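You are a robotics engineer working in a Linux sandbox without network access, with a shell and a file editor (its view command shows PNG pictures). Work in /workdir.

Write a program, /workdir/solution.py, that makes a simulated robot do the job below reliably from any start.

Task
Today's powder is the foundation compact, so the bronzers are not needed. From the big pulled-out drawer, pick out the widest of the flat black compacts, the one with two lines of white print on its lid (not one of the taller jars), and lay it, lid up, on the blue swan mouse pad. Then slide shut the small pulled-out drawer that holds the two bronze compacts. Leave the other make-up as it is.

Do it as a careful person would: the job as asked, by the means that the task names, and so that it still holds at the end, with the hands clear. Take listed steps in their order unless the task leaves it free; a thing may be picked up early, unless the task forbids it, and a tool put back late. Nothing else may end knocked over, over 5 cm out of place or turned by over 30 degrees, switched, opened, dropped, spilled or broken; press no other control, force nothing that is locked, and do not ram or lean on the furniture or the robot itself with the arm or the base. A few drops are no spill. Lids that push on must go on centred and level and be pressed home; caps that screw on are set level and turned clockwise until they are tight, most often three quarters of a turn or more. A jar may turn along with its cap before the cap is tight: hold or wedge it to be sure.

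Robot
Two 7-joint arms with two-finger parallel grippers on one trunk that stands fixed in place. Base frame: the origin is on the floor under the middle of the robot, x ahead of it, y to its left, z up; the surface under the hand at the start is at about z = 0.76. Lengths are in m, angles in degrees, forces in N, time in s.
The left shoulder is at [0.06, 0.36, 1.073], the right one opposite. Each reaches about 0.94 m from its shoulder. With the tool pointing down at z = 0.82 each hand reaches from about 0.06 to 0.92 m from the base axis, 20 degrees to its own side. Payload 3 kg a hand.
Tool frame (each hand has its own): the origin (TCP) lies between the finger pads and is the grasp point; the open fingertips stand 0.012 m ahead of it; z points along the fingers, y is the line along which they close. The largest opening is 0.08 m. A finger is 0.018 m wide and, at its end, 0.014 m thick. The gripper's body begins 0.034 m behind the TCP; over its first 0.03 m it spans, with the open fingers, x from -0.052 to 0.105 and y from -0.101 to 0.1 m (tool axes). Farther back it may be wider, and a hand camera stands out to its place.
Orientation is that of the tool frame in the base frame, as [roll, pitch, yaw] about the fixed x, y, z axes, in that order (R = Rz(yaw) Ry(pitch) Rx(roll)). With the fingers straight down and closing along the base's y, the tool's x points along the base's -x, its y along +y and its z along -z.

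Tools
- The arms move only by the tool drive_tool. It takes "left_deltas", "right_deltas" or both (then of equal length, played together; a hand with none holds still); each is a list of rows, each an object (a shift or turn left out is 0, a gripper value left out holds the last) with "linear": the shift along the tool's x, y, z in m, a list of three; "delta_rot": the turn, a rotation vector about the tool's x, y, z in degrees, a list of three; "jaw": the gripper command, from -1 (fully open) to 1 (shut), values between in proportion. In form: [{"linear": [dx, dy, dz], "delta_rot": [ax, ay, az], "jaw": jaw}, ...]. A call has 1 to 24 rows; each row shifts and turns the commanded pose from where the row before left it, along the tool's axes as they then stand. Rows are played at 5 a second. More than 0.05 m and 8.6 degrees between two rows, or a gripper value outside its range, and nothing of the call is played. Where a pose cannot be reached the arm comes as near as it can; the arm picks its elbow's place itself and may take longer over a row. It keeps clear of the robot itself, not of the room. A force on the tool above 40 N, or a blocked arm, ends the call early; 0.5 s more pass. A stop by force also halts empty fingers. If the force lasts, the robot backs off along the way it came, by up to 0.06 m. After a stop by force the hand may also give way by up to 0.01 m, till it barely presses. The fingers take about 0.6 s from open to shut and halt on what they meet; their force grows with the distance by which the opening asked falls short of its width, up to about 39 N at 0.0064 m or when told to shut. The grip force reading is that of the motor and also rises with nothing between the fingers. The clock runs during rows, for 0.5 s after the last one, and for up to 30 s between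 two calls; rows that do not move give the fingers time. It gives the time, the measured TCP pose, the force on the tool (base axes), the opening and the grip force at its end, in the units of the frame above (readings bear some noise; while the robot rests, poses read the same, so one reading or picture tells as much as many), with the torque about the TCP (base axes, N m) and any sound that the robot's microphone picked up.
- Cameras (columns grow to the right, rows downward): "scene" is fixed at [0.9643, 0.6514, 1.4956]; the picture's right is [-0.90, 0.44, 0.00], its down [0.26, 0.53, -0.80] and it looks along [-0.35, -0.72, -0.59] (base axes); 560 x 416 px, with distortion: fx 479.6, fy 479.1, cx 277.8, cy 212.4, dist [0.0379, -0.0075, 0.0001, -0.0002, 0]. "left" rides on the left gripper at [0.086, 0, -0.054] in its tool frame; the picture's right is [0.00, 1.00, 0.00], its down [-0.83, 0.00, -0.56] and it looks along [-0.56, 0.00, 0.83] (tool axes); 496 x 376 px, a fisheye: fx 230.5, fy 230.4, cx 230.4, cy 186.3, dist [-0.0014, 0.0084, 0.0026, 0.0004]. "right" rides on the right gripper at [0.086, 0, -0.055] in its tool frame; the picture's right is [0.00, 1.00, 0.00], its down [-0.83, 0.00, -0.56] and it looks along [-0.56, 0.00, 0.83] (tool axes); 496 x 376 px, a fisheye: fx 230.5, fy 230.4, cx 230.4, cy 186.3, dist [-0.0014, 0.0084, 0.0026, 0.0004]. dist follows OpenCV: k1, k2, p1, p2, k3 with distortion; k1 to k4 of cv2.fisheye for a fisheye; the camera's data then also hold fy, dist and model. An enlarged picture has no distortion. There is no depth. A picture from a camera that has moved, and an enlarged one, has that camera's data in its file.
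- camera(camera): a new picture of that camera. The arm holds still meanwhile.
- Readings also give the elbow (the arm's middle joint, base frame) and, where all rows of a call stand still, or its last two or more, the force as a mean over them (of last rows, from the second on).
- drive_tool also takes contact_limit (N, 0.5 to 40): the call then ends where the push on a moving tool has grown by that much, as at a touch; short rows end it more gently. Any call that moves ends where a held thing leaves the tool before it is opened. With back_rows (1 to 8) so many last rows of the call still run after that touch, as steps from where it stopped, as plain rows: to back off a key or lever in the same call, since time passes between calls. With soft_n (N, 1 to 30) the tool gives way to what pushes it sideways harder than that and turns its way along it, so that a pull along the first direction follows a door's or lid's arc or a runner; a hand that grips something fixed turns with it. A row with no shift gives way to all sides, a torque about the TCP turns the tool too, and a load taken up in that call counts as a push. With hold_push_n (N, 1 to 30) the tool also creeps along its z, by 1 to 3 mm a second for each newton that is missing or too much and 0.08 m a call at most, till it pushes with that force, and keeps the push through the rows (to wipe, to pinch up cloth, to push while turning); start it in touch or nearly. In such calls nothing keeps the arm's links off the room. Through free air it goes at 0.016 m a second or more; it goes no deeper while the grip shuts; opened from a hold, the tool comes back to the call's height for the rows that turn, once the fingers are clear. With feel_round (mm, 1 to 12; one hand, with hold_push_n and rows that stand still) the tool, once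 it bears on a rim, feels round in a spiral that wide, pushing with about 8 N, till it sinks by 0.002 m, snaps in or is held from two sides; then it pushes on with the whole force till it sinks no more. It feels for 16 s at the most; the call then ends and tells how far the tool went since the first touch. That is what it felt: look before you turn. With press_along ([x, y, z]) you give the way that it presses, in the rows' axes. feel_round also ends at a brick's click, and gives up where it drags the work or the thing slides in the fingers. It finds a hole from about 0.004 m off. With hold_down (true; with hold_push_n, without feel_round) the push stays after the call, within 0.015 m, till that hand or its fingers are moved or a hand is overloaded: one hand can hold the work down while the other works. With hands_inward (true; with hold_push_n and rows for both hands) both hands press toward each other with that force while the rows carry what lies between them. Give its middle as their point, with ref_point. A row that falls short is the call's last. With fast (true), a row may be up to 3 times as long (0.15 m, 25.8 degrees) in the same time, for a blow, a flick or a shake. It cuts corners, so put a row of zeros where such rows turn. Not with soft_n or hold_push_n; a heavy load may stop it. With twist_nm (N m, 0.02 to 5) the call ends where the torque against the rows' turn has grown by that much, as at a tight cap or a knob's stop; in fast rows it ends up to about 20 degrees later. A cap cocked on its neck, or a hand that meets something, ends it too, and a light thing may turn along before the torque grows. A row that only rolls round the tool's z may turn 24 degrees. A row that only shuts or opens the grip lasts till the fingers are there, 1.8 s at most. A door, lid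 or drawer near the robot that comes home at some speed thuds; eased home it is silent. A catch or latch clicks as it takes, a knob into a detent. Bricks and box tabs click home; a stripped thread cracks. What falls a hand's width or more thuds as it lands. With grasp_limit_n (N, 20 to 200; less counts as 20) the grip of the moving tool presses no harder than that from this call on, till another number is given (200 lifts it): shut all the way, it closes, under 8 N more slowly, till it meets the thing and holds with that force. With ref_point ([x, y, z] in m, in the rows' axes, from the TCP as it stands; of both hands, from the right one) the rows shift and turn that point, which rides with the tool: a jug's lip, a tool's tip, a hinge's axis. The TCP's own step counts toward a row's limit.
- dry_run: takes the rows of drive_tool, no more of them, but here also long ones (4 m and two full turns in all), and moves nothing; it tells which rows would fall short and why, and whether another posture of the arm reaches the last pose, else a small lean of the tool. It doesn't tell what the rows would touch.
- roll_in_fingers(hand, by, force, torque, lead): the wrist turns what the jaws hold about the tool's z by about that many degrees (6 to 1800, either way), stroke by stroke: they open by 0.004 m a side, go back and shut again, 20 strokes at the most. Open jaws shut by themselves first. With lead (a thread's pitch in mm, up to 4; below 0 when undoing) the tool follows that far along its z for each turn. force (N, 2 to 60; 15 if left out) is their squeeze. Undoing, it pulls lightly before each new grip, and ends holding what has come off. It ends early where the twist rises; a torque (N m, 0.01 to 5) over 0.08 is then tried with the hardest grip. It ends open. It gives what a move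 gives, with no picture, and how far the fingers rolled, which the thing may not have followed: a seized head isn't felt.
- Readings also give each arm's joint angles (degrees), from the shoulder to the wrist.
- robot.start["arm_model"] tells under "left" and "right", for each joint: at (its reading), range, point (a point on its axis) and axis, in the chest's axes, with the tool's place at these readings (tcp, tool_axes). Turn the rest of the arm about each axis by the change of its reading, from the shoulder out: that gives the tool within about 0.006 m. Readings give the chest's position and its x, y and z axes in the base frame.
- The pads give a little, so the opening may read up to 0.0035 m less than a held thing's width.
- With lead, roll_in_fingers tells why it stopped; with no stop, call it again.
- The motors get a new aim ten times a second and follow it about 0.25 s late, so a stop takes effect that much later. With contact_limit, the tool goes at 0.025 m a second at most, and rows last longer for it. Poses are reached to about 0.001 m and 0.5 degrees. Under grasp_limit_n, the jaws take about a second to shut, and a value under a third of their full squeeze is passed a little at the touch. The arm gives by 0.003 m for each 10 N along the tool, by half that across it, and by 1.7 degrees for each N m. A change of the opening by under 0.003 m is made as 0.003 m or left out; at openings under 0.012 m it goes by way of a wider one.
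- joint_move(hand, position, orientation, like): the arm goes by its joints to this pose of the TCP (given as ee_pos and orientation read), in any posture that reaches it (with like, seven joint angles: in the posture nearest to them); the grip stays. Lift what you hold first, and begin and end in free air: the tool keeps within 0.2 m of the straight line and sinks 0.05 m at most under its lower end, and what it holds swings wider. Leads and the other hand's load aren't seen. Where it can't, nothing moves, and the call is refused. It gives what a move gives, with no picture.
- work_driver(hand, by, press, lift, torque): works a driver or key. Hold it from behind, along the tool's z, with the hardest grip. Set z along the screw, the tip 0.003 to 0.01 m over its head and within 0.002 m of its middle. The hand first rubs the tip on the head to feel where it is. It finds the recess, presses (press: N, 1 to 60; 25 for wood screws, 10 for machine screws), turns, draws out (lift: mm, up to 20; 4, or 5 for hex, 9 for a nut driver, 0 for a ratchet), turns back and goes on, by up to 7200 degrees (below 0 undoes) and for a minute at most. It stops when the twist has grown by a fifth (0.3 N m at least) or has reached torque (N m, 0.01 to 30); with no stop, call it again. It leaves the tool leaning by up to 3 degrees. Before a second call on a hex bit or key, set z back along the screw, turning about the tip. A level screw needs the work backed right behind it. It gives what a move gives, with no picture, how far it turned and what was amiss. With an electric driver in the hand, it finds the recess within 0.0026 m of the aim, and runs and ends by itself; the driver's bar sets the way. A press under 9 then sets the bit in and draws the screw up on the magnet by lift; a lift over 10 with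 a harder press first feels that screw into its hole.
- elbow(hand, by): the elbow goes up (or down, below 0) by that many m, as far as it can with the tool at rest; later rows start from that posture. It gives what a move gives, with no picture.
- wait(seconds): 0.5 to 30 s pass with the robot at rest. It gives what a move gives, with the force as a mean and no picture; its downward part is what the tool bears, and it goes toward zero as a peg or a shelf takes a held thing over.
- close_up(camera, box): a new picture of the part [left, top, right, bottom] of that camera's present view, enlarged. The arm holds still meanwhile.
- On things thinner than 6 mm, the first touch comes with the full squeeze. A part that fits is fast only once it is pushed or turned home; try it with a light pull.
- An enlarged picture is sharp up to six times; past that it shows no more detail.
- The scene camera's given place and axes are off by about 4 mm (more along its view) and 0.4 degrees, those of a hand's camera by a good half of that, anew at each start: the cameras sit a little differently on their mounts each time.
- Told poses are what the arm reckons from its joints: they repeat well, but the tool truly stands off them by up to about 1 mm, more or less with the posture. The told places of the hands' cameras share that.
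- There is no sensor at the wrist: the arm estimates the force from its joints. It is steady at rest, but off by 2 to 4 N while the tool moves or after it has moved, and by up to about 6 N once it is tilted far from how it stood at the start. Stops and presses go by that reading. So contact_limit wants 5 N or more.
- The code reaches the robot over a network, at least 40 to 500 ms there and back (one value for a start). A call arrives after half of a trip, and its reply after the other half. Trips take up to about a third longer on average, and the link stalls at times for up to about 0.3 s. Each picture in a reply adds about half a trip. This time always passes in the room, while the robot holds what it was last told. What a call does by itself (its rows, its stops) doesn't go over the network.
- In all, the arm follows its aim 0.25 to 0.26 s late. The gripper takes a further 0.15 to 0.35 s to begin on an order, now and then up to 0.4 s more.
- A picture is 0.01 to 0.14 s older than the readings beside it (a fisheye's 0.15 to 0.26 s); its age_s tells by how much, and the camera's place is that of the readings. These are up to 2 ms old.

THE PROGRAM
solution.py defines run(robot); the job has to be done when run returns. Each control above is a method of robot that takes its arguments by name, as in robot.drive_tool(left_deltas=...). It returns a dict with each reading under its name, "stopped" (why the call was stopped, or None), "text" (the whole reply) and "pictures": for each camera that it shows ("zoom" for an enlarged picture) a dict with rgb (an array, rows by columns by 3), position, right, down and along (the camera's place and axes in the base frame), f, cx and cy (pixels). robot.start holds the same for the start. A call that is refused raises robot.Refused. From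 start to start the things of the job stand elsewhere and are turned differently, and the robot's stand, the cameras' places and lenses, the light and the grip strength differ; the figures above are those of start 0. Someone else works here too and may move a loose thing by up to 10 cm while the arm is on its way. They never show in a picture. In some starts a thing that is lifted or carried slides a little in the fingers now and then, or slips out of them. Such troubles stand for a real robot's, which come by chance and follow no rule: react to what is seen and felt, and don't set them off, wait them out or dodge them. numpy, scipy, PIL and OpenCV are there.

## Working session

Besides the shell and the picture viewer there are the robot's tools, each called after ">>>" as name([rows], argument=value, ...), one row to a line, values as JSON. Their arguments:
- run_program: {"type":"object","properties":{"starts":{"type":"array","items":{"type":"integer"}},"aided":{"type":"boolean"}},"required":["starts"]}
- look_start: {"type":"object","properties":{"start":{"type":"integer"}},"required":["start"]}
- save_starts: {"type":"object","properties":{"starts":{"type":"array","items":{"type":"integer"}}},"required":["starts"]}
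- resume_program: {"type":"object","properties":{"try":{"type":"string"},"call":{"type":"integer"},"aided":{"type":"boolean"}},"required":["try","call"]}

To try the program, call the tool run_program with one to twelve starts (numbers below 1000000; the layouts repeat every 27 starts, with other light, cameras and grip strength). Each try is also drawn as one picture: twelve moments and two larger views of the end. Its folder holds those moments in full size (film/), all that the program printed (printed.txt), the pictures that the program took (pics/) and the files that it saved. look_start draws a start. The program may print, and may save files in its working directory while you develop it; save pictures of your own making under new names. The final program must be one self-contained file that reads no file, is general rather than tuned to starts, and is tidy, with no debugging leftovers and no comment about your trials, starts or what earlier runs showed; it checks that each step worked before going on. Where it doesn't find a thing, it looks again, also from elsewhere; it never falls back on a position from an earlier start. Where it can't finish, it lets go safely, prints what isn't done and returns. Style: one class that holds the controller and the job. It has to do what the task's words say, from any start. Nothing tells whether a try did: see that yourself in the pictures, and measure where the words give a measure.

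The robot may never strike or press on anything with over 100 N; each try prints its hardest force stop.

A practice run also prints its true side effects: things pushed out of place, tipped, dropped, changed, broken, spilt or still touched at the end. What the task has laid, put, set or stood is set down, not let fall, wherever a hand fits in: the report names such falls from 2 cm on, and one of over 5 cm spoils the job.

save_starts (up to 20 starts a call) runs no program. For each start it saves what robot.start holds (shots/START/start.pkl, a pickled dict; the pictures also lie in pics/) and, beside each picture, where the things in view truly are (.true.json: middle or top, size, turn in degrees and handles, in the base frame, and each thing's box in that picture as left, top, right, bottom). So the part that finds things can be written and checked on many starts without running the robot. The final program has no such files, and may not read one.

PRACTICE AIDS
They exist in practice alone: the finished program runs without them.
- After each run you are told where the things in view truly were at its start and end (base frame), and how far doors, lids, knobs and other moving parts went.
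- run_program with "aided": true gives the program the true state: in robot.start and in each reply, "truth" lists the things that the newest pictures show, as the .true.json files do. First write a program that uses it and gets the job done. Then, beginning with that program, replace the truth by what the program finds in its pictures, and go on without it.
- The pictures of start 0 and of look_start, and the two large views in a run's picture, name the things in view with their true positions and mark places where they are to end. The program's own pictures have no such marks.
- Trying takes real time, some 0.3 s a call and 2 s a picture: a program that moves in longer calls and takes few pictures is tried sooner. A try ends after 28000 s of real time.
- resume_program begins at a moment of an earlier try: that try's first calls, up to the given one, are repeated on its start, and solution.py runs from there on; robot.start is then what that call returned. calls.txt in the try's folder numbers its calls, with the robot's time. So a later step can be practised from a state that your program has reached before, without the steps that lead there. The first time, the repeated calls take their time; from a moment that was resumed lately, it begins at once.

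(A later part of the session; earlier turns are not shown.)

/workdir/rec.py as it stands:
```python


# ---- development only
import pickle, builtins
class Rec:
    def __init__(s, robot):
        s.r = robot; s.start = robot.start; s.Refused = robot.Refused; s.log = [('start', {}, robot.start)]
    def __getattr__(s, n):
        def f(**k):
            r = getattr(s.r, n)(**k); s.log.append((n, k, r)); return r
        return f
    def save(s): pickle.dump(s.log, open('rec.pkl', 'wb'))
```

```bash
cd /workdir && ls parts && cat parts/70_drawer.py && cat mk.sh && cat gap.py ev.py
```

```text
00_head.py
10_arm.py
20_cam.py
25_plan.py
30_stereo.py
35_table.py
40_grasp.py
45_knob.py
50_look.py
60_compact.py
70_drawer.py

    # ----------------------------------------------------------- the drawer

    def find_bronzers(self, hand):
        for ahead, sides in ((0.52, (-0.3, 0.0)), (0.58, (-0.15, 0.12)), (0.58, (-0.5, -0.25))):
            views = []
            for side in sides:
                self.move(hand, [ahead, side, 1.33, 0, 20], jaw=-1)
                self.rest(0.5)
                views.append(self.picture(hand))
            bronze = self.bronzers(views)
            if bronze is not None:
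                return bronze
        raise RuntimeError("the bronze compacts are nowhere to be seen")

    def find_knob(self, hand, guess):
        """The foremost knob near the guess, and where it would stand in line with the shut drawers' knobs."""
        for back, up, spread in ((0.24, 0.18, 0.05), (0.27, 0.14, 0.07), (0.22, 0.22, 0.04), (0.3, 0.2, 0.09)):
            views = []
            for side in (-spread, spread):
                self.place_camera(hand, guess + [-back, side, up], 0, 20)
                views.append(self.close_up(hand, guess + [0.05, 0, 0], 0.13))
            knobs = self.knobs(views)
            near = knobs[(np.abs(knobs - guess) < [0.1, 0.06, 0.035]).all(1)]
            if len(near):
                knob = near[np.linalg.norm((near - guess) * [0.3, 1, 2], axis=1).argmin()]
                away = knobs - knob
                others = knobs[(np.abs(away[:, 1]) < 0.012 + 0.2 * np.abs(away[:, 0])) & (away[:, 0] > -0.02)
                               & (np.abs(away[:, 2]) > 0.03) & (np.abs(away[:, 2]) < 0.08)]
                if len(others):
                    return knob, np.array([*np.median(others[:, :2], 0), knob[2]])
        raise RuntimeError("the knob of the bronzers' drawer is not to be made out")

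    def push_knob(self, hand, knob, home, extra):
        """Push the knob gently home with the shut fingertips; the unit is light, so go no farther."""
        line = home - knob if home[0] - knob[0] > 0.05 else np.array([1.0, 0, 0])
        line = line / np.linalg.norm(line)
        yaw = np.degrees(np.arctan2(line[1], line[0]))
        tip = 0.015 * line + [0, 0, 0.002]
        stances = [[*(home - tip + extra * line), yaw + turn, lean]
                   for turn in np.arange(-14, 15, 2) for lean in np.arange(54, 80, 3)]
        end = np.array(max(stances, key=lambda pose: 1000 * min(self.spare_reach(hand, pose), 0)
                           - 0.1 * abs(pose[3] - yaw) - 0.02 * pose[4]))
        before = np.array([*(knob - tip - 0.03 * line), *end[3:]])
        self.move(hand, before - [*(0.05 * line), 0, 0], jaw=1)
        self.move(hand, before, step=0.015)
        if not self.move(hand, end - [*(0.012 * line), 0, 0], step=0.005, contact_limit=8):
            self.move(hand, end, step=0.002, contact_limit=8)
        self.move(hand, self.pose(hand) - [*(0.08 * line), 0, 0], step=0.02)

    def shut_drawer(self):
        hand, extra = "right", 0.0035
        self.take_turn(hand)
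        knob, home = self.find_knob(hand, self.find_bronzers(hand) - [0.12, 0, -0.005])
        for _ in range(4):
            self.push_knob(hand, knob, home, extra)
            knob, home = self.find_knob(hand, home - [0.03, 0, 0])
            if home[0] - knob[0] < 0.002:
                return
            extra += 0.002
        if home[0] - knob[0] > 0.004:
            raise RuntimeError("the drawer does not go all the way in")

    # -------------------------------------------------------------- the job

    def clear_hands(self):
        for hand in self.SHOULDER:
            if self.holds(hand):
                self.set_down(hand)
            self.park(hand)

    def run(self):
        steps = {"lay the compact on the mouse pad": self.lay_compact,
                 "shut the bronzers' drawer": self.shut_drawer}
        try:
            for hand in self.SHOULDER:
                self.set_jaw(hand, 1)
                self.calibrate(hand)
            for name in list(steps):
                steps[name]()
                del steps[name]
        except (RuntimeError, ValueError, cv2.error, self.robot.Refused) as trouble:
            print(f"Not done: {'; '.join(steps)} ({trouble}).")
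            self.aim = {hand: self.measured(hand) for hand in self.SHOULDER}
        self.clear_hands()


def run(robot):
    MakeUpJob(robot).run()
#!/bin/sh
# mk.sh            -> development build with tracing;  mk.sh final -> the program alone;  mk.sh FILE -> with a test hook
cd /workdir
if [ "$1" = final ]; then cat parts/*.py > solution.py; else cat parts/*.py rec.py tail.py $1 > solution.py; fi
python3 -c "import solution" && python3 -m pyflakes solution.py 2>/dev/null | grep -v redefinition
exit 0
import pickle,glob,numpy as np,re,sys
for d in sorted(sum((glob.glob(f'runs/{p}_*') for p in sys.argv[1:]),[])):
    L=pickle.load(open(d+'/rec.pkl','rb')); out=[]
    for l in open(d+'/trace.txt'):
        w=l.split()
        if len(w)>2 and w[2]=='find_knob':
            i=int(w[0]); k,h=np.array(eval(l.split('find_knob')[1]))
            t=[t for t in L[i][2].get('truth') or [] if t['name']=='upper narrow unit middle drawer']
            s=[v for kk,v in t[0].items() if 'slid' in kk or kk=='position' or kk=='at'] if t else None
            out.append(f"gap {1e3*(h[0]-k[0]):.1f} home-c {1e3*(h[0]-t[0]['centre'][0]) if t else 0:.1f} true {s}")
        if len(w)>2 and w[2]=='push_knob':
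            i=int(w[0]); r=L[i-1][2]; out.append(f"PUSH stop={bool(r['stopped'])},{bool(L[i-2][2]['stopped'])} F{r['right_wrist_force'][0]} x{r['right_ee_pos'][0]}")
    print(d[5:],' | '.join(out))
# events of recorded runs: stops, losses, true places of the compact relative to its start
import sys,pickle,numpy as np
for run in sys.argv[1:]:
    L=pickle.load(open(f'/workdir/runs/{run}/rec.pkl','rb')); C=None; held={'left':False,'right':False}; out=[]; pad=None
    for i,(n,k,r) in enumerate(L):
        T={t['name']:t for t in r.get('truth') or []}; c=T.get('large black compact')
        if c and C is None: C=np.array(c['centre'])*[1,1,0]
        rel=lambda p:np.round((np.array(p)-(C if C is not None else 0))*1e3).astype(int).tolist()
        p=T.get('swan mouse pad')
        if p:
            q=np.array(p.get('top',p.get('centre')))[:2]
            if pad is not None and np.linalg.norm(q-pad)>0.01: out.append(f'{i} PAD MOVED {pad}->{q}')
            pad=q
        if n!='drive_tool': continue
        h='left' if 'left_deltas' in k else 'right'; now=r[h+'_opening']>0.06 and r[h+'_grip_force']>8
        s=(r['stopped'] or '').split(':')[1][:24] if r['stopped'] and ':' in r['stopped'] else (r['stopped'] or '')
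        if 'out of reach' in r['text']: s+=' OUT '+[l for l in r['text'].split('\n') if 'out of reach' in l][0][-70:]
        if s or now!=held[h]: out.append(f"{i}{h[0]} {'hold' if now else 'free'} {s} tcp{rel(r[h+'_ee_pos'])}"+(f" c{rel(c['centre'])} t{c.get('tilt')}" if c else ''))
        held[h]=now
    print(run,len(L),'\n   '+'\n   '.join(out))
```

```bash
cd /workdir && cp parts/70_drawer.py 70_drawer.bak && sed -i 's/hand, extra = "right", 0.0035/hand, extra = "right", 0.005/; s/if home\[0\] - knob\[0\] < 0.002:/if home[0] - knob[0] < 0.0013:/' parts/70_drawer.py && diff 70_drawer.bak parts/70_drawer.py; ./mk.sh; ls runs | tail -15
```

```text
52c52
<         hand, extra = "right", 0.0035
---
>         hand, extra = "right", 0.005
58c58
<             if home[0] - knob[0] < 0.002:
---
>             if home[0] - knob[0] < 0.0013:
033_start17
033_start18
034_start17
034_start20
035_start200
035_start201
035_start202
035_start203
035_start204
035_start205
035_start206
035_start207
035_start208
036_start108
036_start200
```

>>> run_program(starts=[200,203,206,40,41,42], aided=true)

```text
start 200: the program ran to its end; ended at 202 s after 110 calls; force stops 0; side effects: none; picture: runs/037_start200/film.png
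truly, at the start (base frame, m): large black compact middle [0.768, 0.075, 0.778], turned -88.0 degrees; swan mouse pad top [0.341, -0.156, 0.764], turned 84.0 degrees; upper narrow unit middle drawer middle [0.902, -0.156, 1.008], slid to 0.15 (shut 0.0, open 0.176); stopwatch lanyard middle [0.574, -0.26, 0.762]; stopwatch middle [0.622, -0.267, 0.769], turned -93.0 degrees; whistle middle [0.589, -0.215, 0.769], turned -100.0 degrees; stopwatch lanyard middle [0.583, -0.189, 0.763]; sunny bronzer compact lid middle [0.878, -0.127, 1.011], turned to -0.0 degrees (shut 0.0, open 115.0); knotted lanyard hank middle [0.618, -0.182, 0.767], turned -98.0 degrees; sunny bronzer compact middle [0.878, -0.127, 1.001], turned -78.0 degrees
truly, at the end (base frame, m): large black compact middle [0.335, -0.152, 0.77], turned -91.0 degrees; swan mouse pad top [0.341, -0.156, 0.764], turned 84.0 degrees; upper narrow unit middle drawer middle [1.054, -0.162, 1.008], slid to 0.0 (shut 0.0, open 0.176)
truly, parts that move: upper narrow unit middle drawer slides from 0 (shut) to 176 (open) mm: 150 at the start, -0 to 150 on the way, 0 at the end; sunny bronzer compact lid turns from 0 (shut) to 115 (open) degrees: -0 at the start, -0 to -0 on the way, -0 at the end; little peach compact lid turns from 0 (shut) to 115 (open) degrees: -0 at the start, -0 to -0 on the way, -0 at the end; lilac compact lid turns from 0 (shut) to 115 (open) degrees: -0 at the start, -0 to -0 on the way, -0 at the end; large black compact lid turns from 0 (shut) to 115 (open) degrees: -0 at the start, -0 to -0 on the way, -0 at the end; grey compact lid turns from 0 (shut) to 115 (open) degrees: -0 at the start, -0 to -0 on the way, -0 at the end; large unit bottom drawer slides from 0 (shut)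 to 306 (open) mm: 301 at the start, 301 to 301.1 on the way, 301 at the end; small black compact lid turns from 0 (shut) to 115 (open) degrees: -0 at the start, -0 to -0 on the way, -0 at the end

start 203: the program ran to its end; ended at 214 s after 112 calls; force stops 0; side effects: none; picture: runs/037_start203/film.png
truly, at the start (base frame, m): large black compact middle [0.768, 0.075, 0.778], turned -88.0 degrees; swan mouse pad top [0.433, -0.29, 0.764], turned 99.0 degrees; upper narrow unit middle drawer middle [0.902, -0.156, 1.008], slid to 0.15 (shut 0.0, open 0.176); little peach compact lid middle [0.674, 0.147, 0.783], turned to -0.0 degrees (shut 0.0, open 115.0); kabuki brush middle [0.762, 0.127, 0.801], turned -90.0 degrees; little peach compact middle [0.675, 0.147, 0.776], turned -110.0 degrees; sunny bronzer compact lid middle [0.878, -0.127, 1.011], turned to -0.0 degrees (shut 0.0, open 115.0); sunny bronzer compact middle [0.878, -0.127, 1.001], turned -78.0 degrees; lilac compact lid middle [0.674, -0.001, 0.788], turned to -0.0 degrees (shut 0.0, open 115.0); perfume roller cap middle [0.981, 0.018, 1.009], turned 96.0 degrees; large black compact lid middle [0.768, 0.075, 0.788], turned to -0.0 degrees (shut 0.0, open 115.0); lilac compact middle [0.674, -0.001, 0.778], turned -50.0 degrees; perfume roller cap middle [0.987, -0.007, 1.009], turned 87.0 degrees; grey compact lid middle [0.799, 0.155, 0.786], turned to -0.0 degrees (shut 0.0, open 115.0)
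truly, at the end (base frame, m): large black compact middle [0.428, -0.293, 0.77], turned -87.0 degrees; swan mouse pad top [0.433, -0.29, 0.764], turned 100.0 degrees; upper narrow unit middle drawer middle [1.057, -0.162, 1.008], slid to 0.0 (shut 0.0, open 0.176)
truly, parts that move: upper narrow unit middle drawer slides from 0 (shut) to 176 (open) mm: 150 at the start, -0 to 150 on the way, 0 at the end; little peach compact lid turns from 0 (shut) to 115 (open) degrees: -0 at the start, -0 to -0 on the way, -0 at the end; sunny bronzer compact lid turns from 0 (shut) to 115 (open) degrees: -0 at the start, -0 to -0 on the way, -0 at the end; lilac compact lid turns from 0 (shut) to 115 (open) degrees: -0 at the start, -0 to -0 on the way, -0 at the end; large black compact lid turns from 0 (shut) to 115 (open) degrees: -0 at the start, -0 to 0.1 on the way, -0 at the end; grey compact lid turns from 0 (shut) to 115 (open) degrees: -0 at the start, -0 to -0 on the way, -0 at the end; large unit bottom drawer slides from 0 (shut) to 306 (open) mm: 301 at the start, 300.7 to 301 on the way, 300.8 at the end; small black compact lid turns from 0 (shut) to 115 (open) degrees: -0 at the start, -0 to -0 on the way, -0 at the end

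start 206: the program ran to its end; ended at 143 s after 86 calls; force stops 0; side effects: none; picture: runs/037_start206/film.png
truly, at the start (base frame, m): large black compact middle [0.768, 0.075, 0.778], turned -88.0 degrees; swan mouse pad top [0.422, 0.033, 0.764], turned 15.0 degrees; upper narrow unit middle drawer middle [0.902, -0.156, 1.008], slid to 0.15 (shut 0.0, open 0.176); sunny bronzer compact lid middle [0.878, -0.127, 1.011], turned to -0.0 degrees (shut 0.0, open 115.0); sunny bronzer compact middle [0.878, -0.127, 1.001], turned -78.0 degrees; stopwatch lanyard middle [0.574, -0.26, 0.762]; whistle middle [0.589, -0.216, 0.769], turned -100.0 degrees; stopwatch middle [0.622, -0.267, 0.769], turned -94.0 degrees; stopwatch lanyard middle [0.583, -0.189, 0.763]; knotted lanyard hank middle [0.618, -0.182, 0.767], turned -98.0 degrees; little peach compact lid middle [0.674, 0.147, 0.783], turned to -0.0 degrees (shut 0.0, open 115.0); amber bronzer compact lid middle [0.938, -0.186, 1.011], turned to -0.0 degrees (shut 0.0, open 115.0); amber bronzer compact middle [0.938, -0.186, 1.001], turned -78.0 degrees; little peach compact middle [0.675, 0.147, 0.776], turned -110.0 degrees
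truly, at the end (base frame, m): large black compact middle [0.423, 0.029, 0.77], turned -88.0 degrees; swan mouse pad top [0.422, 0.033, 0.764], turned 15.0 degrees; upper narrow unit middle drawer middle [1.053, -0.162, 1.008], slid to 0.0 (shut 0.0, open 0.176)
truly, parts that move: upper narrow unit middle drawer slides from 0 (shut) to 176 (open) mm: 150 at the start, -0 to 150 on the way, 0 at the end; sunny bronzer compact lid turns from 0 (shut) to 115 (open) degrees: -0 at the start, -0 to -0 on the way, -0 at the end; little peach compact lid turns from 0 (shut) to 115 (open) degrees: -0 at the start, -0 to -0 on the way, -0 at the end; amber bronzer compact lid turns from 0 (shut) to 115 (open) degrees: -0 at the start, -0 to -0 on the way, -0 at the end; lilac compact lid turns from 0 (shut) to 115 (open) degrees: -0 at the start, -0 to -0 on the way, -0 at the end; large black compact lid turns from 0 (shut) to 115 (open) degrees: -0 at the start, -0 to -0 on the way, -0 at the end; grey compact lid turns from 0 (shut) to 115 (open) degrees: -0 at the start, -0 to -0 on the way, -0 at the end; large unit bottom drawer slides from 0 (shut) to 306 (open) mm: 301 at the start, 301 to 301 on the way, 301 at the end

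start 40: the program ran to its end; ended at 174 s after 101 calls; force stops 0; side effects: none; picture: runs/037_start40/film.png
truly, at the start (base frame, m): large black compact middle [0.818, 0.025, 0.778], turned -88.0 degrees; swan mouse pad top [0.408, -0.077, 0.764], turned -176.0 degrees; upper narrow unit middle drawer middle [0.952, -0.206, 1.008], slid to 0.15 (shut 0.0, open 0.176); little peach compact lid middle [0.724, 0.097, 0.783], turned to -0.0 degrees (shut 0.0, open 115.0); little peach compact middle [0.725, 0.097, 0.776], turned -110.0 degrees; kabuki brush middle [0.812, 0.077, 0.801], turned -90.0 degrees
truly, at the end (base frame, m): large black compact middle [0.406, -0.079, 0.77], turned -88.0 degrees; swan mouse pad top [0.408, -0.077, 0.764], turned -176.0 degrees; upper narrow unit middle drawer middle [1.105, -0.212, 1.008], slid to 0.0 (shut 0.0, open 0.176)
truly, parts that move: upper narrow unit middle drawer slides from 0 (shut) to 176 (open) mm: 150 at the start, -0 to 150 on the way, 0 at the end; little peach compact lid turns from 0 (shut) to 115 (open) degrees: -0 at the start, -0 to -0 on the way, -0 at the end; sunny bronzer compact lid turns from 0 (shut) to 115 (open) degrees: -0 at the start, -0 to -0 on the way, -0 at the end; lilac compact lid turns from 0 (shut) to 115 (open) degrees: -0 at the start, -0 to -0 on the way, -0 at the end; large black compact lid turns from 0 (shut) to 115 (open) degrees: -0 at the start, -0 to -0 on the way, -0 at the end; large unit bottom drawer slides from 0 (shut) to 306 (open) mm: 301 at the start, 300.8 to 301.6 on the way, 301.6 at the end; grey compact lid turns from 0 (shut) to 115 (open) degrees: -0 at the start, -0 to -0 on the way, -0 at the end; small black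 compact lid turns from 0 (shut) to 115 (open) degrees: -0 at the start, -0 to -0 on the way, -0 at the end

start 41: the program ran to its end; ended at 160 s after 87 calls; force stops 0; side effects: none; picture: runs/037_start41/film.png
truly, at the start (base frame, m): large black compact middle [0.768, 0.075, 0.778], turned -88.0 degrees; swan mouse pad top [0.433, -0.29, 0.764], turned 99.0 degrees; upper narrow unit middle drawer middle [0.902, -0.156, 1.008], slid to 0.15 (shut 0.0, open 0.176); little peach compact lid middle [0.674, 0.147, 0.783], turned to -0.0 degrees (shut 0.0, open 115.0); little peach compact middle [0.675, 0.147, 0.776], turned -110.0 degrees; kabuki brush middle [0.763, 0.127, 0.801], turned -90.0 degrees; lilac compact lid middle [0.674, -0.001, 0.788], turned to -0.0 degrees (shut 0.0, open 115.0); large black compact lid middle [0.768, 0.075, 0.788], turned to -0.0 degrees (shut 0.0, open 115.0); grey compact lid middle [0.799, 0.155, 0.786], turned to -0.0 degrees (shut 0.0, open 115.0); lilac compact middle [0.674, -0.001, 0.778], turned -50.0 degrees; sunny bronzer compact lid middle [0.878, -0.127, 1.011], turned to -0.0 degrees (shut 0.0, open 115.0); grey compact middle [0.798, 0.155, 0.777], turned 60.0 degrees; perfume roller cap middle [0.981, 0.018, 1.009], turned 96.0 degrees; sunny bronzer compact middle [0.878, -0.127, 1.001], turned -78.0 degrees; large unit bottom drawer middle [0.804, 0.08, 0.789], slid to 0.301 (shut 0.0, open 0.306)
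truly, at the end (base frame, m): large black compact middle [0.428, -0.291, 0.77], turned -88.0 degrees; swan mouse pad top [0.433, -0.29, 0.764], turned 99.0 degrees; upper narrow unit middle drawer middle [1.052, -0.162, 1.008], slid to 0.0 (shut 0.0, open 0.176)
truly, parts that move: upper narrow unit middle drawer slides from 0 (shut) to 176 (open) mm: 150 at the start, -0 to 150 on the way, 0 at the end; little peach compact lid turns from 0 (shut) to 115 (open) degrees: -0 at the start, -0 to -0 on the way, -0 at the end; lilac compact lid turns from 0 (shut) to 115 (open) degrees: -0 at the start, -0 to -0 on the way, -0 at the end; large black compact lid turns from 0 (shut) to 115 (open) degrees: -0 at the start, -0 to -0 on the way, -0 at the end; grey compact lid turns from 0 (shut) to 115 (open) degrees: -0 at the start, -0 to -0 on the way, -0 at the end; sunny bronzer compact lid turns from 0 (shut) to 115 (open) degrees: -0 at the start, -0 to -0 on the way, -0 at the end; large unit bottom drawer slides from 0 (shut) to 306 (open) mm: 301 at the start, 301 to 301 on the way, 301 at the end; small black compact lid turns from 0 (shut) to 115 (open) degrees: -0 at the start, -0 to -0 on the way, -0 at the end

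start 42: the program ran to its end; ended at 167 s after 89 calls; force stops 0; side effects: none; picture: runs/037_start42/film.png
truly, at the start (base frame, m): large black compact middle [0.718, 0.075, 0.778], turned -88.0 degrees; swan mouse pad top [0.333, -0.266, 0.764], turned 173.0 degrees; upper narrow unit middle drawer middle [0.852, -0.156, 1.008], slid to 0.15 (shut 0.0, open 0.176); little powder bowl middle [0.56, 0.66, 0.776], turned -90.0 degrees
truly, at the end (base frame, m): large black compact middle [0.328, -0.267, 0.77], turned -88.0 degrees; swan mouse pad top [0.333, -0.266, 0.764], turned 173.0 degrees; upper narrow unit middle drawer middle [1.005, -0.162, 1.008], slid to 0.0 (shut 0.0, open 0.176)
truly, parts that move: upper narrow unit middle drawer slides from 0 (shut) to 176 (open) mm: 150 at the start, -0 to 150 on the way, 0 at the end; sunny bronzer compact lid turns from 0 (shut) to 115 (open) degrees: -0 at the start, -0 to -0 on the way, -0 at the end; little peach compact lid turns from 0 (shut) to 115 (open) degrees: -0 at the start, -0 to -0 on the way, -0 at the end; lilac compact lid turns from 0 (shut) to 115 (open) degrees: -0 at the start, -0 to -0 on the way, -0 at the end; large black compact lid turns from 0 (shut) to 115 (open) degrees: -0 at the start, -0 to -0 on the way, -0 at the end; grey compact lid turns from 0 (shut) to 115 (open) degrees: -0 at the start, -0 to -0 on the way, -0 at the end; large unit bottom drawer slides from 0 (shut) to 306 (open) mm: 301 at the start, 301 to 301 on the way, 301 at the end; small black compact lid turns from 0 (shut) to 115 (open) degrees: -0 at the start, -0 to -0 on the way, -0 at the end
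```

```bash
cd /workdir && python3 gap.py 037; python3 ev.py 037_start200 037_start203 037_start40; for s in 200 201 202 203 204 205 206 207 208; do wc -l runs/035_start$s/calls.txt; done
```

```text
037_start200 gap 147.0 home-c 29.9 true [] | PUSH stop=False,False F-4.7 x0.9221 | gap 0.3 home-c -118.6 true []
037_start203 gap 148.5 home-c 33.1 true [] | PUSH stop=False,False F-3.2 x0.9262 | gap -0.6 home-c -116.2 true []
037_start206 gap 148.3 home-c 30.0 true [] | PUSH stop=False,False F-3.0 x0.9219 | gap 0.4 home-c -117.0 true []
037_start40 gap 150.2 home-c 32.9 true [] | PUSH stop=False,False F-1.8 x0.9733 | gap 0.1 home-c -117.6 true []
037_start41 gap 147.3 home-c 30.1 true [] | PUSH stop=False,False F-3.9 x0.9208 | gap 0.3 home-c -117.0 true []
037_start42 gap 148.2 home-c 31.0 true [] | PUSH stop=False,False F-2.7 x0.8736 | gap 0.4 home-c -117.8 true []
037_start200 111 
   35l hold  tcp[0, 0, 787] c[0, 0, 778] t0
   37l free  the held thing left the tcp[-42, -5, 872] c[-20, -9, 778] t0
   57l hold  tcp[-20, -8, 787] c[-19, -8, 778] t0
   66l hold  the force on the tool c tcp[-434, -226, 780] c[-433, -227, 770] t1
   67l free  tcp[-434, -226, 780] c[-433, -227, 770] t0
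037_start203 113 
   35l hold  tcp[0, 1, 789] c[0, 0, 778] t0
   37l free  the held thing left the tcp[-22, -14, 869] c[-20, -12, 778] t0
   58l hold  tcp[-20, -12, 787] c[-20, -12, 778] t0
   67l hold  the force on the tool c tcp[-340, -368, 783] c[-340, -369, 771] t2
   68l free  tcp[-340, -368, 783] c[-340, -368, 770] t0
037_start40 102 
   29l free  the force on the tool c tcp[-2, 2, 806] c[1, -1, 778] t0
   49l hold  tcp[-29, -5, 786] c[-30, -6, 778] t0
   57l hold  the force on the tool c tcp[-411, -103, 778] c[-412, -104, 770] t0
   58l free  tcp[-411, -103, 778] c[-412, -104, 770] t0
88 runs/035_start200/calls.txt
87 runs/035_start201/calls.txt
101 runs/035_start202/calls.txt
112 runs/035_start203/calls.txt
89 runs/035_start204/calls.txt
85 runs/035_start205/calls.txt
108 runs/035_start206/calls.txt
87 runs/035_start207/calls.txt
101 runs/035_start208/calls.txt
```

```bash
cd /workdir && ./mk.sh final && wc -l solution.py && sed -n 1,470p solution.py
```

```text
903 solution.py
"""Lay the widest flat black compact on the blue mouse pad, then shut the bronzers' drawer.

A pose is [x, y, z, yaw, lean]: the TCP in the base frame, the heading of the hand, and how far
the fingers lean from straight down toward that heading (metres and degrees).
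"""
import contextlib
import itertools

import cv2
import numpy as np
from scipy import ndimage
from scipy.optimize import least_squares, minimize_scalar
from scipy.sparse.csgraph import connected_components
from scipy.spatial import cKDTree
from scipy.spatial.transform import Rotation


class MakeUpJob:
    TABLE = 0.76
    PAD_TOP = TABLE + 0.004
    TABLE_MIDDLE = np.array([0.55, 0.0])
    SHOULDER = {"left": np.array([0.06, 0.36, 1.073]), "right": np.array([0.06, -0.36, 1.073])}
    MIRROR = {"left": 1, "right": -1}
    PARK = {"left": [0.35, 0.70, 1.25, -40, 0], "right": [0.35, -0.70, 1.25, 40, 0]}
    SURVEY_STANDS = [(0.40, 0.2), (0.5, 0.3), (0.34, 0.1)]
    TRAVEL_HEIGHT = 1.08
    AXES = ("right", "down", "along")
    MAX_STRETCH = 0.712
    # The two notches between the shut finger pads, in the tool frame.
    NOTCHES = np.array([[0.009, 0.0, 0.003], [0.0, 0.0, -0.006]])
    # The hand as boxes in the tool frame: x from, x to, |y| from, |y| to, z of the leading face.
    BODY = [(-0.021, 0.021, -1, 0.102, -0.034), (-0.053, 0, -1, 0.017, -0.045), (0, 0.111, -1, 0.016, -0.048)]
    OPEN_HAND = BODY + [(-0.009, 0.009, 0.036, 0.055, 0.012), (-0.01, 0.01, 0.036, 0.06, -0.01),
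                        (-0.011, 0.011, 0.036, 0.067, -0.017)]
    SHUT_HAND = BODY + [(-0.009, 0.009, -1, 0.015, 0.012), (-0.011, 0.011, -1, 0.027, -0.017)]
    THICKNESS = 0.02
    LEAST_RADIUS = 0.035

    def __init__(self, robot):
        self.robot = robot
        self.state = robot.start
        self.aim = {hand: self.measured(hand) for hand in self.SHOULDER}
        self.mount = {hand: self.mounted(hand) for hand in self.SHOULDER}
        self.lens_shift = {hand: np.zeros(3) for hand in self.SHOULDER}
        self.pad = None

    # ------------------------------------------------------------------ arms

    @staticmethod
    def rotation(yaw, lean):
        turn = Rotation.from_euler("ZY", [yaw, -lean], degrees=True).as_matrix()
        return turn @ np.diag([-1.0, 1.0, -1.0])

    def measured(self, hand):
        angles = self.state[hand + "_orientation"]
        return (np.array(self.state[hand + "_ee_pos"]),
                Rotation.from_euler("xyz", angles, degrees=True).as_matrix())

    def heading(self, hand, point, wind):
        """The hand's yaw at the point with the wrist's last joint wound by that many degrees."""
        away = np.asarray(point[:2]) - self.SHOULDER[hand][:2]
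        return np.degrees(np.arctan2(away[1], away[0])) + self.MIRROR[hand] * wind

    def winding(self, hand, pose):
        return self.MIRROR[hand] * (pose[3] - self.heading(hand, pose, 0))

    def pose(self, hand):
        """The commanded pose, its yaw counted the way that the wrist is wound."""
        position, axes = self.aim[hand]
        yaw = np.arctan2(-axes[0, 1], axes[1, 1])
        lean = np.arctan2(axes[:2, 2] @ [np.cos(yaw), np.sin(yaw)], -axes[2, 2])
        wound = self.heading(hand, position, self.state[hand + "_joint angles"][6])
        yaw = wound + (np.degrees(yaw) - wound + 180) % 360 - 180
        return np.array([*position, yaw, np.degrees(lean)])

    def spare_reach(self, hand, pose):
        """How much farther the arm could stretch at this pose."""
        along = self.rotation(*pose[3:])[:, 2]
        wrist = np.asarray(pose[:3]) - 0.207 * along - self.SHOULDER[hand]
        return self.MAX_STRETCH - np.hypot(np.linalg.norm(np.cross(wrist, along)) - 0.088, wrist @ along)

    def within_reach(self, hand, pose):
        """The pose, drawn level toward the shoulder as far as the arm's length demands."""
        pose = np.array(pose, float)
        for _ in range(20):
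            short = -self.spare_reach(hand, pose)
            if short < 1e-4:
                break
            back = self.SHOULDER[hand][:2] - pose[:2]
            pose[:2] += short * back / np.linalg.norm(back)
        return pose

    def move(self, hand, *poses, step=0.04, jaw=None, **options):
        """Drive in straight lines through the poses. Returns why it stopped early, or None."""
        start, path = self.pose(hand), []
        for end in np.array(poses, float):
            count = max(np.linalg.norm(end[:3] - start[:3]) / step,
                        np.linalg.norm(end[3:] - start[3:]) / 7.5, 1)
            line = np.linspace(start, end, int(np.ceil(count)) + 1)[1:]
            path += [self.within_reach(hand, pose) for pose in line]
            start = end
        for first in range(0, len(path), 24):
            rows = []
            for pose in path[first:first + 24]:
                position, axes = self.aim[hand]
                self.aim[hand] = pose[:3], self.rotation(*pose[3:])
                turn = Rotation.from_matrix(axes.T @ self.aim[hand][1]).as_rotvec(degrees=True)
                rows.append({"linear": (axes.T @ (pose[:3] - position)).tolist(),
                             "delta_rot": turn.tolist()})
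            if jaw is not None:
                rows[0]["jaw"] = jaw
            self.state = self.robot.drive_tool(**{hand + "_deltas": rows}, **options)
            if self.state["stopped"] or "out of reach" in self.state["text"]:
                self.aim[hand] = self.measured(hand)
                return self.state["stopped"] or "out of reach"
        return None

    def set_jaw(self, hand, jaw):
        self.state = self.robot.drive_tool(**{hand + "_deltas": [{"jaw": jaw}]})

    def rest(self, seconds=1.0):
        self.state = self.robot.wait(seconds=seconds)

    # --------------------------------------------------------------- cameras

    def camera_axes(self, view):
        return np.array([view[key] for key in self.AXES])

    def project(self, view, points):
        """Pixels of base-frame points."""
        local = (np.asarray(points) - view["position"]) @ self.camera_axes(view).T
        off_axis = np.hypot(local[..., 0], local[..., 1]) + 1e-12
        k = view.get("dist")
        if view.get("model") == "fisheye":
            angle = np.arctan2(off_axis, local[..., 2])
            radius = angle * np.polyval([k[3], k[2], k[1], k[0], 1], angle ** 2)
        else:
            radius = off_axis / np.maximum(local[..., 2], 1e-6)
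            if k is not None:
                radius = radius * np.polyval([k[4], k[1], k[0], 1], np.minimum(radius ** 2, 1))
        focal = [view["f"], view.get("fy", view["f"])]
        return local[..., :2] * (radius / off_axis)[..., None] * focal + [view["cx"], view["cy"]]

    def rays(self, view, pixels):
        """Unit directions through pixels of a close-up, which has no distortion."""
        flat = (np.asarray(pixels, float) - [view["cx"], view["cy"]]) / view["f"]
        rays = np.concatenate([flat, np.ones_like(flat[..., :1])], -1) @ self.camera_axes(view)
        return rays / np.linalg.norm(rays, axis=-1, keepdims=True)

    @staticmethod
    def meet(origins, rays):
        """The point nearest to all the lines, and its largest distance from one of them."""
        across = [np.eye(3) - np.outer(ray, ray) for ray in rays]
        point = np.linalg.solve(sum(across), sum(a @ o for a, o in zip(across, origins)))
        return point, max(np.linalg.norm(a @ (point - o)) for a, o in zip(across, origins))

    def corrected(self, camera, view):
        shift = self.aim[camera][1] @ self.lens_shift[camera] if camera in self.aim else 0.0
        return dict(view, position=np.array(view["position"]) + shift)

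    def picture(self, camera):
        return self.corrected(camera, self.robot.camera(camera=camera)["pictures"][camera])

    def close_up(self, hand, point, half):
        """An enlarged picture of what lies within half metres of the point."""
        self.rest()
        mount, axes = self.mount[hand], self.aim[hand][1]
        ray = axes.T @ (point - self.aim[hand][0]) - mount["position"]
        size = np.array(mount["rgb"].shape[1::-1])
        middle = np.clip(self.project(mount, mount["position"] + ray), 0, size)
        reach = max(mount["f"] * np.arctan(half / np.linalg.norm(ray)), 30)
        box = np.clip([middle - reach, middle + reach], 0, size).round().astype(int)
        reply = self.robot.close_up(camera=hand, box=box.ravel().tolist())
        return self.corrected(hand, reply["pictures"]["zoom"])

    def mounted(self, hand):
        """The hand's camera as it sits in the tool frame."""
        view, (position, axes) = self.state["pictures"][hand], self.measured(hand)
        turned = {key: axes.T @ view[key] for key in self.AXES}
        return dict(view, position=axes.T @ (view["position"] - position), **turned)

    def calibrate(self, hand):
        """Find where the camera truly sits from the notches between the shut finger pads."""
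        view = self.close_up(hand, self.aim[hand][0], 0.019)
        view = dict(view, **{key: self.mount[hand][key] for key in ("position", *self.AXES)})
        grey = cv2.GaussianBlur(view["rgb"].mean(2).astype(np.float32), (0, 0), 1.5)
        around = cv2.medianBlur(grey.astype(np.uint8), 31).astype(np.float32)
        plain = cv2.blur(np.maximum(grey - around, 0), (41, 41)) < 2
        dips = np.maximum(around - grey, 0) * plain
        expected = self.project(view, self.NOTCHES)
        gap = int(expected[1, 1] - expected[0, 1])
        paired = np.minimum(dips[:-gap], ndimage.maximum_filter(dips, (25, 7))[gap:])
        rows, columns = np.indices(paired.shape)
        paired *= np.hypot(columns - expected[0, 0], rows - expected[0, 1]) < 100
        row, column = np.unravel_index(paired.argmax(), paired.shape)
        if paired[row, column] < 6:
            return
        pixels = []
        for top in (row - 18, row + gap - 18):
            patch = dips[top:top + 37, column - 18:column + 19]
            weights = np.maximum(patch - 0.4 * patch.max(), 0)
            pixels.append(np.add(ndimage.center_of_mass(weights)[::-1], [column - 18, top]))
        place, _ = self.meet(self.NOTCHES, self.rays(view, pixels))
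        if np.linalg.norm(place - view["position"]) < 0.012:
            self.lens_shift[hand] = place - view["position"]

    def plan_view(self, view, middle, height, half, cell):
        """The picture as a map of the level plane at that height: rows along x, columns along y."""
        steps = np.arange(-round(half / cell), round(half / cell) + 1) * cell
        x, y = np.meshgrid(middle[0] + steps, middle[1] + steps, indexing="ij")
        pixels = self.project(view, np.dstack([x, y, np.full_like(x, height)])).astype(np.float32)
        return cv2.remap(view["rgb"].astype(np.float32), pixels, None, cv2.INTER_LINEAR,
                         borderValue=(np.nan,) * 3)

    # ------------------------------------------------------ heights and lids

    @staticmethod
    def blur(image, sigma):
        return cv2.GaussianBlur(image, (0, 0), sigma)

    def shade(self, view, middle, height, half, cell):
        """A plan view in log brightness, so that an edge counts the same in light and shadow."""
        return np.log(self.plan_view(view, middle, height, half, cell).max(2) + 25)

    def sweep(self, views, heights, half):
        """For each level plane: how well the views agree on it, what they show there, and its cell size."""
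        eye = np.mean([view["position"] for view in views], 0)
        cells = 0.001 * (eye[2] - heights) / (eye[2] - self.TABLE - 0.04)
        scores, pictures = [], []
        for height, cell in zip(heights, cells):
            shades = np.array([self.shade(view, eye, height, half * cell, cell) for view in views])
            fine = np.array([self.blur(shade, 0.7) - self.blur(shade, 1.8) for shade in shades])
            shared = self.blur(fine.mean(0) ** 2, 2.2)
            scores.append(np.nan_to_num(shared / (shared + self.blur(fine.var(0), 2.2) + 1e-5)))
            pictures.append(shades.mean(0))
        return np.array(scores), np.array(pictures), cells

    def aligned(self, views):
        """The views with the camera's slight twist on its mount taken out."""
        def twisted(angle):
            turn = Rotation.from_euler("z", angle, degrees=True).as_matrix()
            return [dict(view, **{key: turn @ view[key] for key in self.AXES}) for view in views]

        def discord(angle):
            scores = self.sweep(twisted(angle), self.TABLE + np.arange(0, 0.06, 0.002), 90)[0]
            return -np.percentile(scores.max(0), 80)

        return twisted(minimize_scalar(discord, bounds=(-1.1, 1.1), method="bounded", options={"xatol": 0.08}).x)

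    def point_clouds(self, views):
        """Exact points on edges and print, and rougher ones all over the dark things."""
        eye = np.mean([view["position"] for view in views], 0)
        heights = self.TABLE + np.arange(-0.008, 0.125, 0.002)
        scores, shades, cells = self.sweep(views, heights, 190)

        def points(scores, least, wanted):
            best = scores.argmax(0)
            rows, columns = np.indices(best.shape)
            good = (scores.max(0) > least) & wanted[best, rows, columns] & (best > 0) & (best < len(heights) - 1)
            best, rows, columns = best[good], rows[good], columns[good]
            below, at, above = (scores[best + k, rows, columns] for k in (-1, 0, 1))
            between = 0.5 * (below - above) / np.minimum(below - 2 * at + above, -1e-6)
            cloud = np.column_stack([eye[0] + (rows - 190) * cells[best], eye[1] + (columns - 190) * cells[best],
                                     heights[best] + 0.002 * between])
            tree = cKDTree(cloud)
            _, groups = connected_components(tree.sparse_distance_matrix(tree, 0.004))
            return cloud[np.bincount(groups)[groups] >= 30]

        slope = np.nan_to_num(np.hypot(*np.gradient(ndimage.gaussian_filter(shades, (0, 0.7, 0.7)), axis=(1, 2))))
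        edges = points(scores, 0.7, (slope > 0.6 * ndimage.maximum_filter(slope, (1, 9, 9)))
                       & (slope > 0.15 * ndimage.maximum_filter(slope, (1, 21, 21))))
        dark = shades < np.nanpercentile(shades[0], 70) - 0.7
        dark[:, ::2] = dark[:, :, ::2] = False
        solids = points(ndimage.gaussian_filter(scores, (0, 3, 3)), 0.5, dark)
        cloth = edges[edges[:, 2] < self.TABLE + 0.008, 2]
        error = np.clip(np.percentile(cloth, 35) - self.TABLE, -0.004, 0.004) if len(cloth) > 300 else 0.0
        return edges - [0, 0, error], solids - [0, 0, error]

    def dark_discs(self, views, middle, height):
        """Rough middles and radii of the round dark things that lie at about that height."""
        shades = np.array([self.shade(view, middle, height, 0.17, 0.001) for view in views])
        ground = np.nanpercentile(shades, 70)
        shade = self.blur(np.median(np.nan_to_num(shades, nan=ground), 0), 1.2)
        dark = (shade < ground - 0.4).astype(np.float32)
        slope = np.array(np.gradient(shade))
        slope /= np.maximum(np.hypot(*slope), 0.08)
        offsets = np.mgrid[-50:51, -50:51].astype(np.float32)
        distance = np.hypot(*offsets) + 1e-6
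        radii, votes = np.arange(24, 47), []
        for radius in radii:
            ring, disc = np.exp(-(distance - radius) ** 2), 1.0 * (distance < radius - 2)
            outward = sum(cv2.filter2D(s, -1, ring * o / distance / ring.sum()) for s, o in zip(slope, offsets))
            votes.append(outward * (cv2.filter2D(dark, -1, disc / disc.sum()) > 0.6))
        votes, discs = np.array(votes), []
        while votes.max() > 0.4:
            size, row, column = np.unravel_index(votes.argmax(), votes.shape)
            discs.append((middle[:2] + 0.001 * (np.array([row, column]) - 170), 0.001 * radii[size]))
            votes[:, max(row - 25, 0):row + 26, max(column - 25, 0):column + 26] = 0
        return discs

    def fit_rim(self, views, middle, radius, height):
        """The circle through a dark disc's outline in all the views, or None."""
        angles = np.radians(np.arange(0, 360, 2))
        spokes = np.column_stack([np.cos(angles), np.sin(angles)])
        samples = middle + spokes[:, None] * (radius + np.arange(-0.006, 0.006, 0.0002))[:, None]
        samples = np.dstack([samples, np.full(samples.shape[:2], height)])
        edges, sharp = [], []
        for view in views:
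            pixels = self.project(view, samples).astype(np.float32)
            profile = cv2.remap(view["rgb"].max(2).astype(np.float32), pixels, None, cv2.INTER_LINEAR)
            rise = ndimage.gaussian_filter1d(profile, 3, axis=1, order=1)
            sharp.append(rise.max(1) > 0.4 * np.percentile(rise.max(1), 75))
            edges.append(samples[np.arange(len(angles)), rise.argmax(1)])
        edges = np.array(edges)[np.array(sharp)]

        def beyond(circle):
            return np.linalg.norm(edges[:, :2] - circle[:2], axis=1) - circle[2]

        circle = least_squares(beyond, [*middle, radius], loss="cauchy", f_scale=0.0004).x
        return circle if np.sum(np.abs(beyond(circle)) < 0.0012) > 0.35 * len(angles) * len(views) else None

    def read_face(self, views, top):
        """Whether the lid is up (the underside has a broad white label), and the heading across the lines
        of print, along which the hinge and the latch stand out."""
        greys = np.nan_to_num([self.plan_view(view, top, top[2], 0.025, 0.0005).mean(2) for view in views])
        least = greys.min(0)
        lid_up = np.mean(least > 2 * np.percentile(least, 30) + 40) < 0.25
        ink = np.abs(self.blur(greys.mean(0), 0.7) - self.blur(greys.mean(0), 2))
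        printed = np.hypot(*np.mgrid[-50:51, -50:51]) < (48 if lid_up else 29)
        along_x, along_y = np.gradient(self.blur((ink - ink[printed].mean()) * printed, 3.5))
        return lid_up, np.degrees(np.angle(np.sum((along_x + 1j * along_y) ** 2)) / 2)

    def black_lids(self, views):
        """Each round black thing under the views: the middle of its top, its radius and how it lies."""
        lids, eye = [], np.mean([view["position"] for view in views], 0)
        cloud, solids = self.point_clouds(views)
        for middle, radius in self.dark_discs(views, eye, self.TABLE + 0.02):
            distance = np.linalg.norm(cloud[:, :2] - middle, axis=1)
            rim, face = cloud[np.abs(distance - radius) < 0.004, 2], cloud[distance < 0.65 * radius, 2]
            circle = self.fit_rim(views, middle, radius, np.median(rim)) if len(rim) > 40 else None
            if circle is None:
                continue
            top = np.array([*circle[:2], np.median(face) if len(face) > 30 else np.median(rim) + 0.007])
            colours = np.array([self.plan_view(view, top, top[2], 0.65 * circle[2], 0.001) for view in views])
            red, green, blue = np.nanmedian(colours, (0, 1, 2)) + 10
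            if red < 1.35 * min(green, blue):
                lid_up, hinge = self.read_face(views, top)
                lids.append({"top": top, "radius": circle[2], "lid up": lid_up, "hinge": hinge,
                             "views": views, "cloud": cloud, "solids": solids})
        return lids

    def lid_shift(self, lid, view):
        """How far the lid's print lies in a new picture from where it was measured, or None."""
        def lettering(views, half):
            plans = [self.plan_view(v, lid["top"], lid["top"][2], half, 0.00025).mean(2) for v in views]
            grey = np.nan_to_num(np.mean(plans, 0))
            return self.blur(grey, 2) - self.blur(grey, 7)
        match = cv2.matchTemplate(lettering([view], 0.034), lettering(lid["views"], 0.024), cv2.TM_CCOEFF_NORMED)
        if match.max() < 0.45:
            return None
        return 0.00025 * (np.array(np.unravel_index(match.argmax(), match.shape)) - 40)

    # ------------------------------------------------------ the table's top

    def table_map(self, view, height):
        """The whole table in plan, its colours divided by those of the cloth."""
        colours = self.plan_view(view, self.TABLE_MIDDLE, height, 0.72, 0.004) + 4
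        return colours / np.nanmedian(colours[125:205, 80:280], (0, 1))

    def table_point(self, cells):
        return self.TABLE_MIDDLE + 0.004 * (np.asarray(cells) - 180)

    def pad_outline(self, views):
        """The corners of the blue pad from what the views together show of it, or None."""
        blue = np.zeros((361, 361), bool)
        for view in views:
            colours = self.table_map(view, self.PAD_TOP)
            red, green, cold = np.moveaxis(colours, -1, 0)
            blue |= (cold > 1.7 * red) & (cold > 1.25 * green) & (cold > 0.2)
        blue = ndimage.binary_opening(blue, np.ones((2, 2)))
        patches, count = ndimage.label(ndimage.binary_dilation(blue, iterations=5))
        sizes = ndimage.sum(blue, patches, np.arange(count + 1))
        if sizes.max() < 250:
            return None
        cells = np.argwhere(blue & (patches == sizes.argmax())).astype(np.float32)
        return self.table_point(cv2.boxPoints(cv2.minAreaRect(cells)))

    @staticmethod
    def depth_inside(outline, point):
        return cv2.pointPolygonTest(np.float32(outline), (float(point[0]), float(point[1])), True)

    def dark_places(self, views):
        """Where the views agree that something black lies on the table, the biggest heap first."""
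        votes, seen = 0, 0
        for view in views:
            brightness = self.table_map(view, self.TABLE + 0.03).max(2)
            patches, _ = ndimage.label(brightness < 0.4)
            votes += (patches > 0) & ~np.isin(patches, patches[:90])
            seen += np.isfinite(brightness)
        darkness, places = self.blur((votes / np.maximum(seen, 2)) ** 2, 8), []
        while len(places) < 4 and darkness.max() > 0.04:
            row, column = np.unravel_index(darkness.argmax(), darkness.shape)
            places.append(self.table_point([row, column]))
            darkness[max(row - 35, 0):row + 36, max(column - 35, 0):column + 36] = 0
        return places

    # -------------------------------------------------------- grasp planning

    def obstacles(self, lid):
        """The tops of whatever stands round the compact."""
        cloud, solids, top = lid["cloud"], lid["solids"], lid["top"]

        def over_lid(points, margin):
            return np.linalg.norm(points[:, :2] - top[:2], axis=1) < lid["radius"] + margin

        tops = np.concatenate([cloud[~over_lid(cloud, 0.0035) | (cloud[:, 2] > top[2] + 0.01)],
                               solids[~over_lid(solids, 0.0045)]])
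        tops = tops[tops[:, 2] > top[2] - self.THICKNESS + 0.005]
        return tops[np.unique(np.round(tops / 0.002), axis=0, return_index=True)[1]]

    def hand_gaps(self, pose, tops, boxes):
        """How far each obstacle stands from the room that the hand sweeps on its way in; below 0 inside."""
        columns = np.array([tops] * 3)
        columns[..., 2] -= [[0], [0.5], [1]] * np.maximum(tops[:, 2] - pose[2] + 0.012, 0)
        x, y, z = np.moveaxis((columns - pose[:3]) @ self.rotation(*pose[3:]), -1, 0)
        gaps = []
        for x_low, x_high, y_low, y_high, z_tip in boxes:
            out = np.array([np.maximum(x_low - x, x - x_high),
                            np.maximum(y_low - np.abs(y), np.abs(y) - y_high), z - z_tip])
            gaps.append(np.linalg.norm(np.maximum(out, 0), axis=0) + np.minimum(out.max(0), 0))
        return np.min(gaps, (0, 1))

    @staticmethod
    def clearance(gaps):
        """The least of the gaps but one, which may be a stray point."""
        return np.partition(np.append(gaps, [1.0, 1.0]), 1)[1]

    def grasp_yaws(self, hand, lid, turning):
        """Headings at which the fingers miss the hinge and the latch. To turn the compact over, these must
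        also lie clear of the edge that it will stand on, and the wrist needs room to swing."""
        yaws = self.heading(hand, lid["top"], np.arange(-135, -44, 3) if turning else np.arange(-180, 91, 3))
        off_hinge = np.abs((yaws - lid["hinge"]) % 180 - 90)
        return yaws[(off_hinge > 37) & (off_hinge < 62) if turning else off_hinge > 34]

    def plan_grasp(self, hand, top, tops, yaws, failed=()):
        """The reachable grasp across the compact that leaves the hand the most room, and that room."""
        tops, options = tops[np.linalg.norm(tops[:, :2] - top[:2], axis=1) < 0.14], []
        for yaw, lean, depth in itertools.product(yaws, np.arange(-24, 25, 4), (0.0065, 0.004)):
            pose = np.array([*top[:2], top[2] - depth, yaw, lean])
            tries = sum(np.linalg.norm(other[:2] - top[:2]) < 0.01 and abs(other[3] - yaw) < 10 for other in failed)
            if tries > 1 or self.spare_reach(hand, pose) < 0:
                continue
            gaps = self.hand_gaps(pose, tops, self.OPEN_HAND)
            room = self.clearance(gaps)
            crowding = np.log1p(np.exp(-np.maximum(gaps, 0) / 0.003).sum())
            strain = 0.1 * abs(lean) + 0.005 * abs(self.winding(hand, pose))
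            ease = 1000 * min(room, 0.004 + 0.1 * room, 0.006)
            options.append((ease + 600 * depth - crowding - strain, room, pose))
        _, room, pose = max(options, key=lambda option: option[0], default=(0, -1.0, None))
        return pose, room

    def free_shifts(self, hand, start, radius, tops, boxes, spacing):
        """Short level shifts that brush nothing, each with the room round the compact at its end."""
        tops = tops[np.linalg.norm(tops[:, :2] - start[:2], axis=1) < 0.18]

        def room(pose):
            beside = np.linalg.norm(tops[:, :2] - pose[:2], axis=1) - radius
            return np.array([self.clearance(beside), self.clearance(self.hand_gaps(pose, tops, boxes))])

        least = np.minimum(room(start) - 0.0007, [0.002, 0.004])
```

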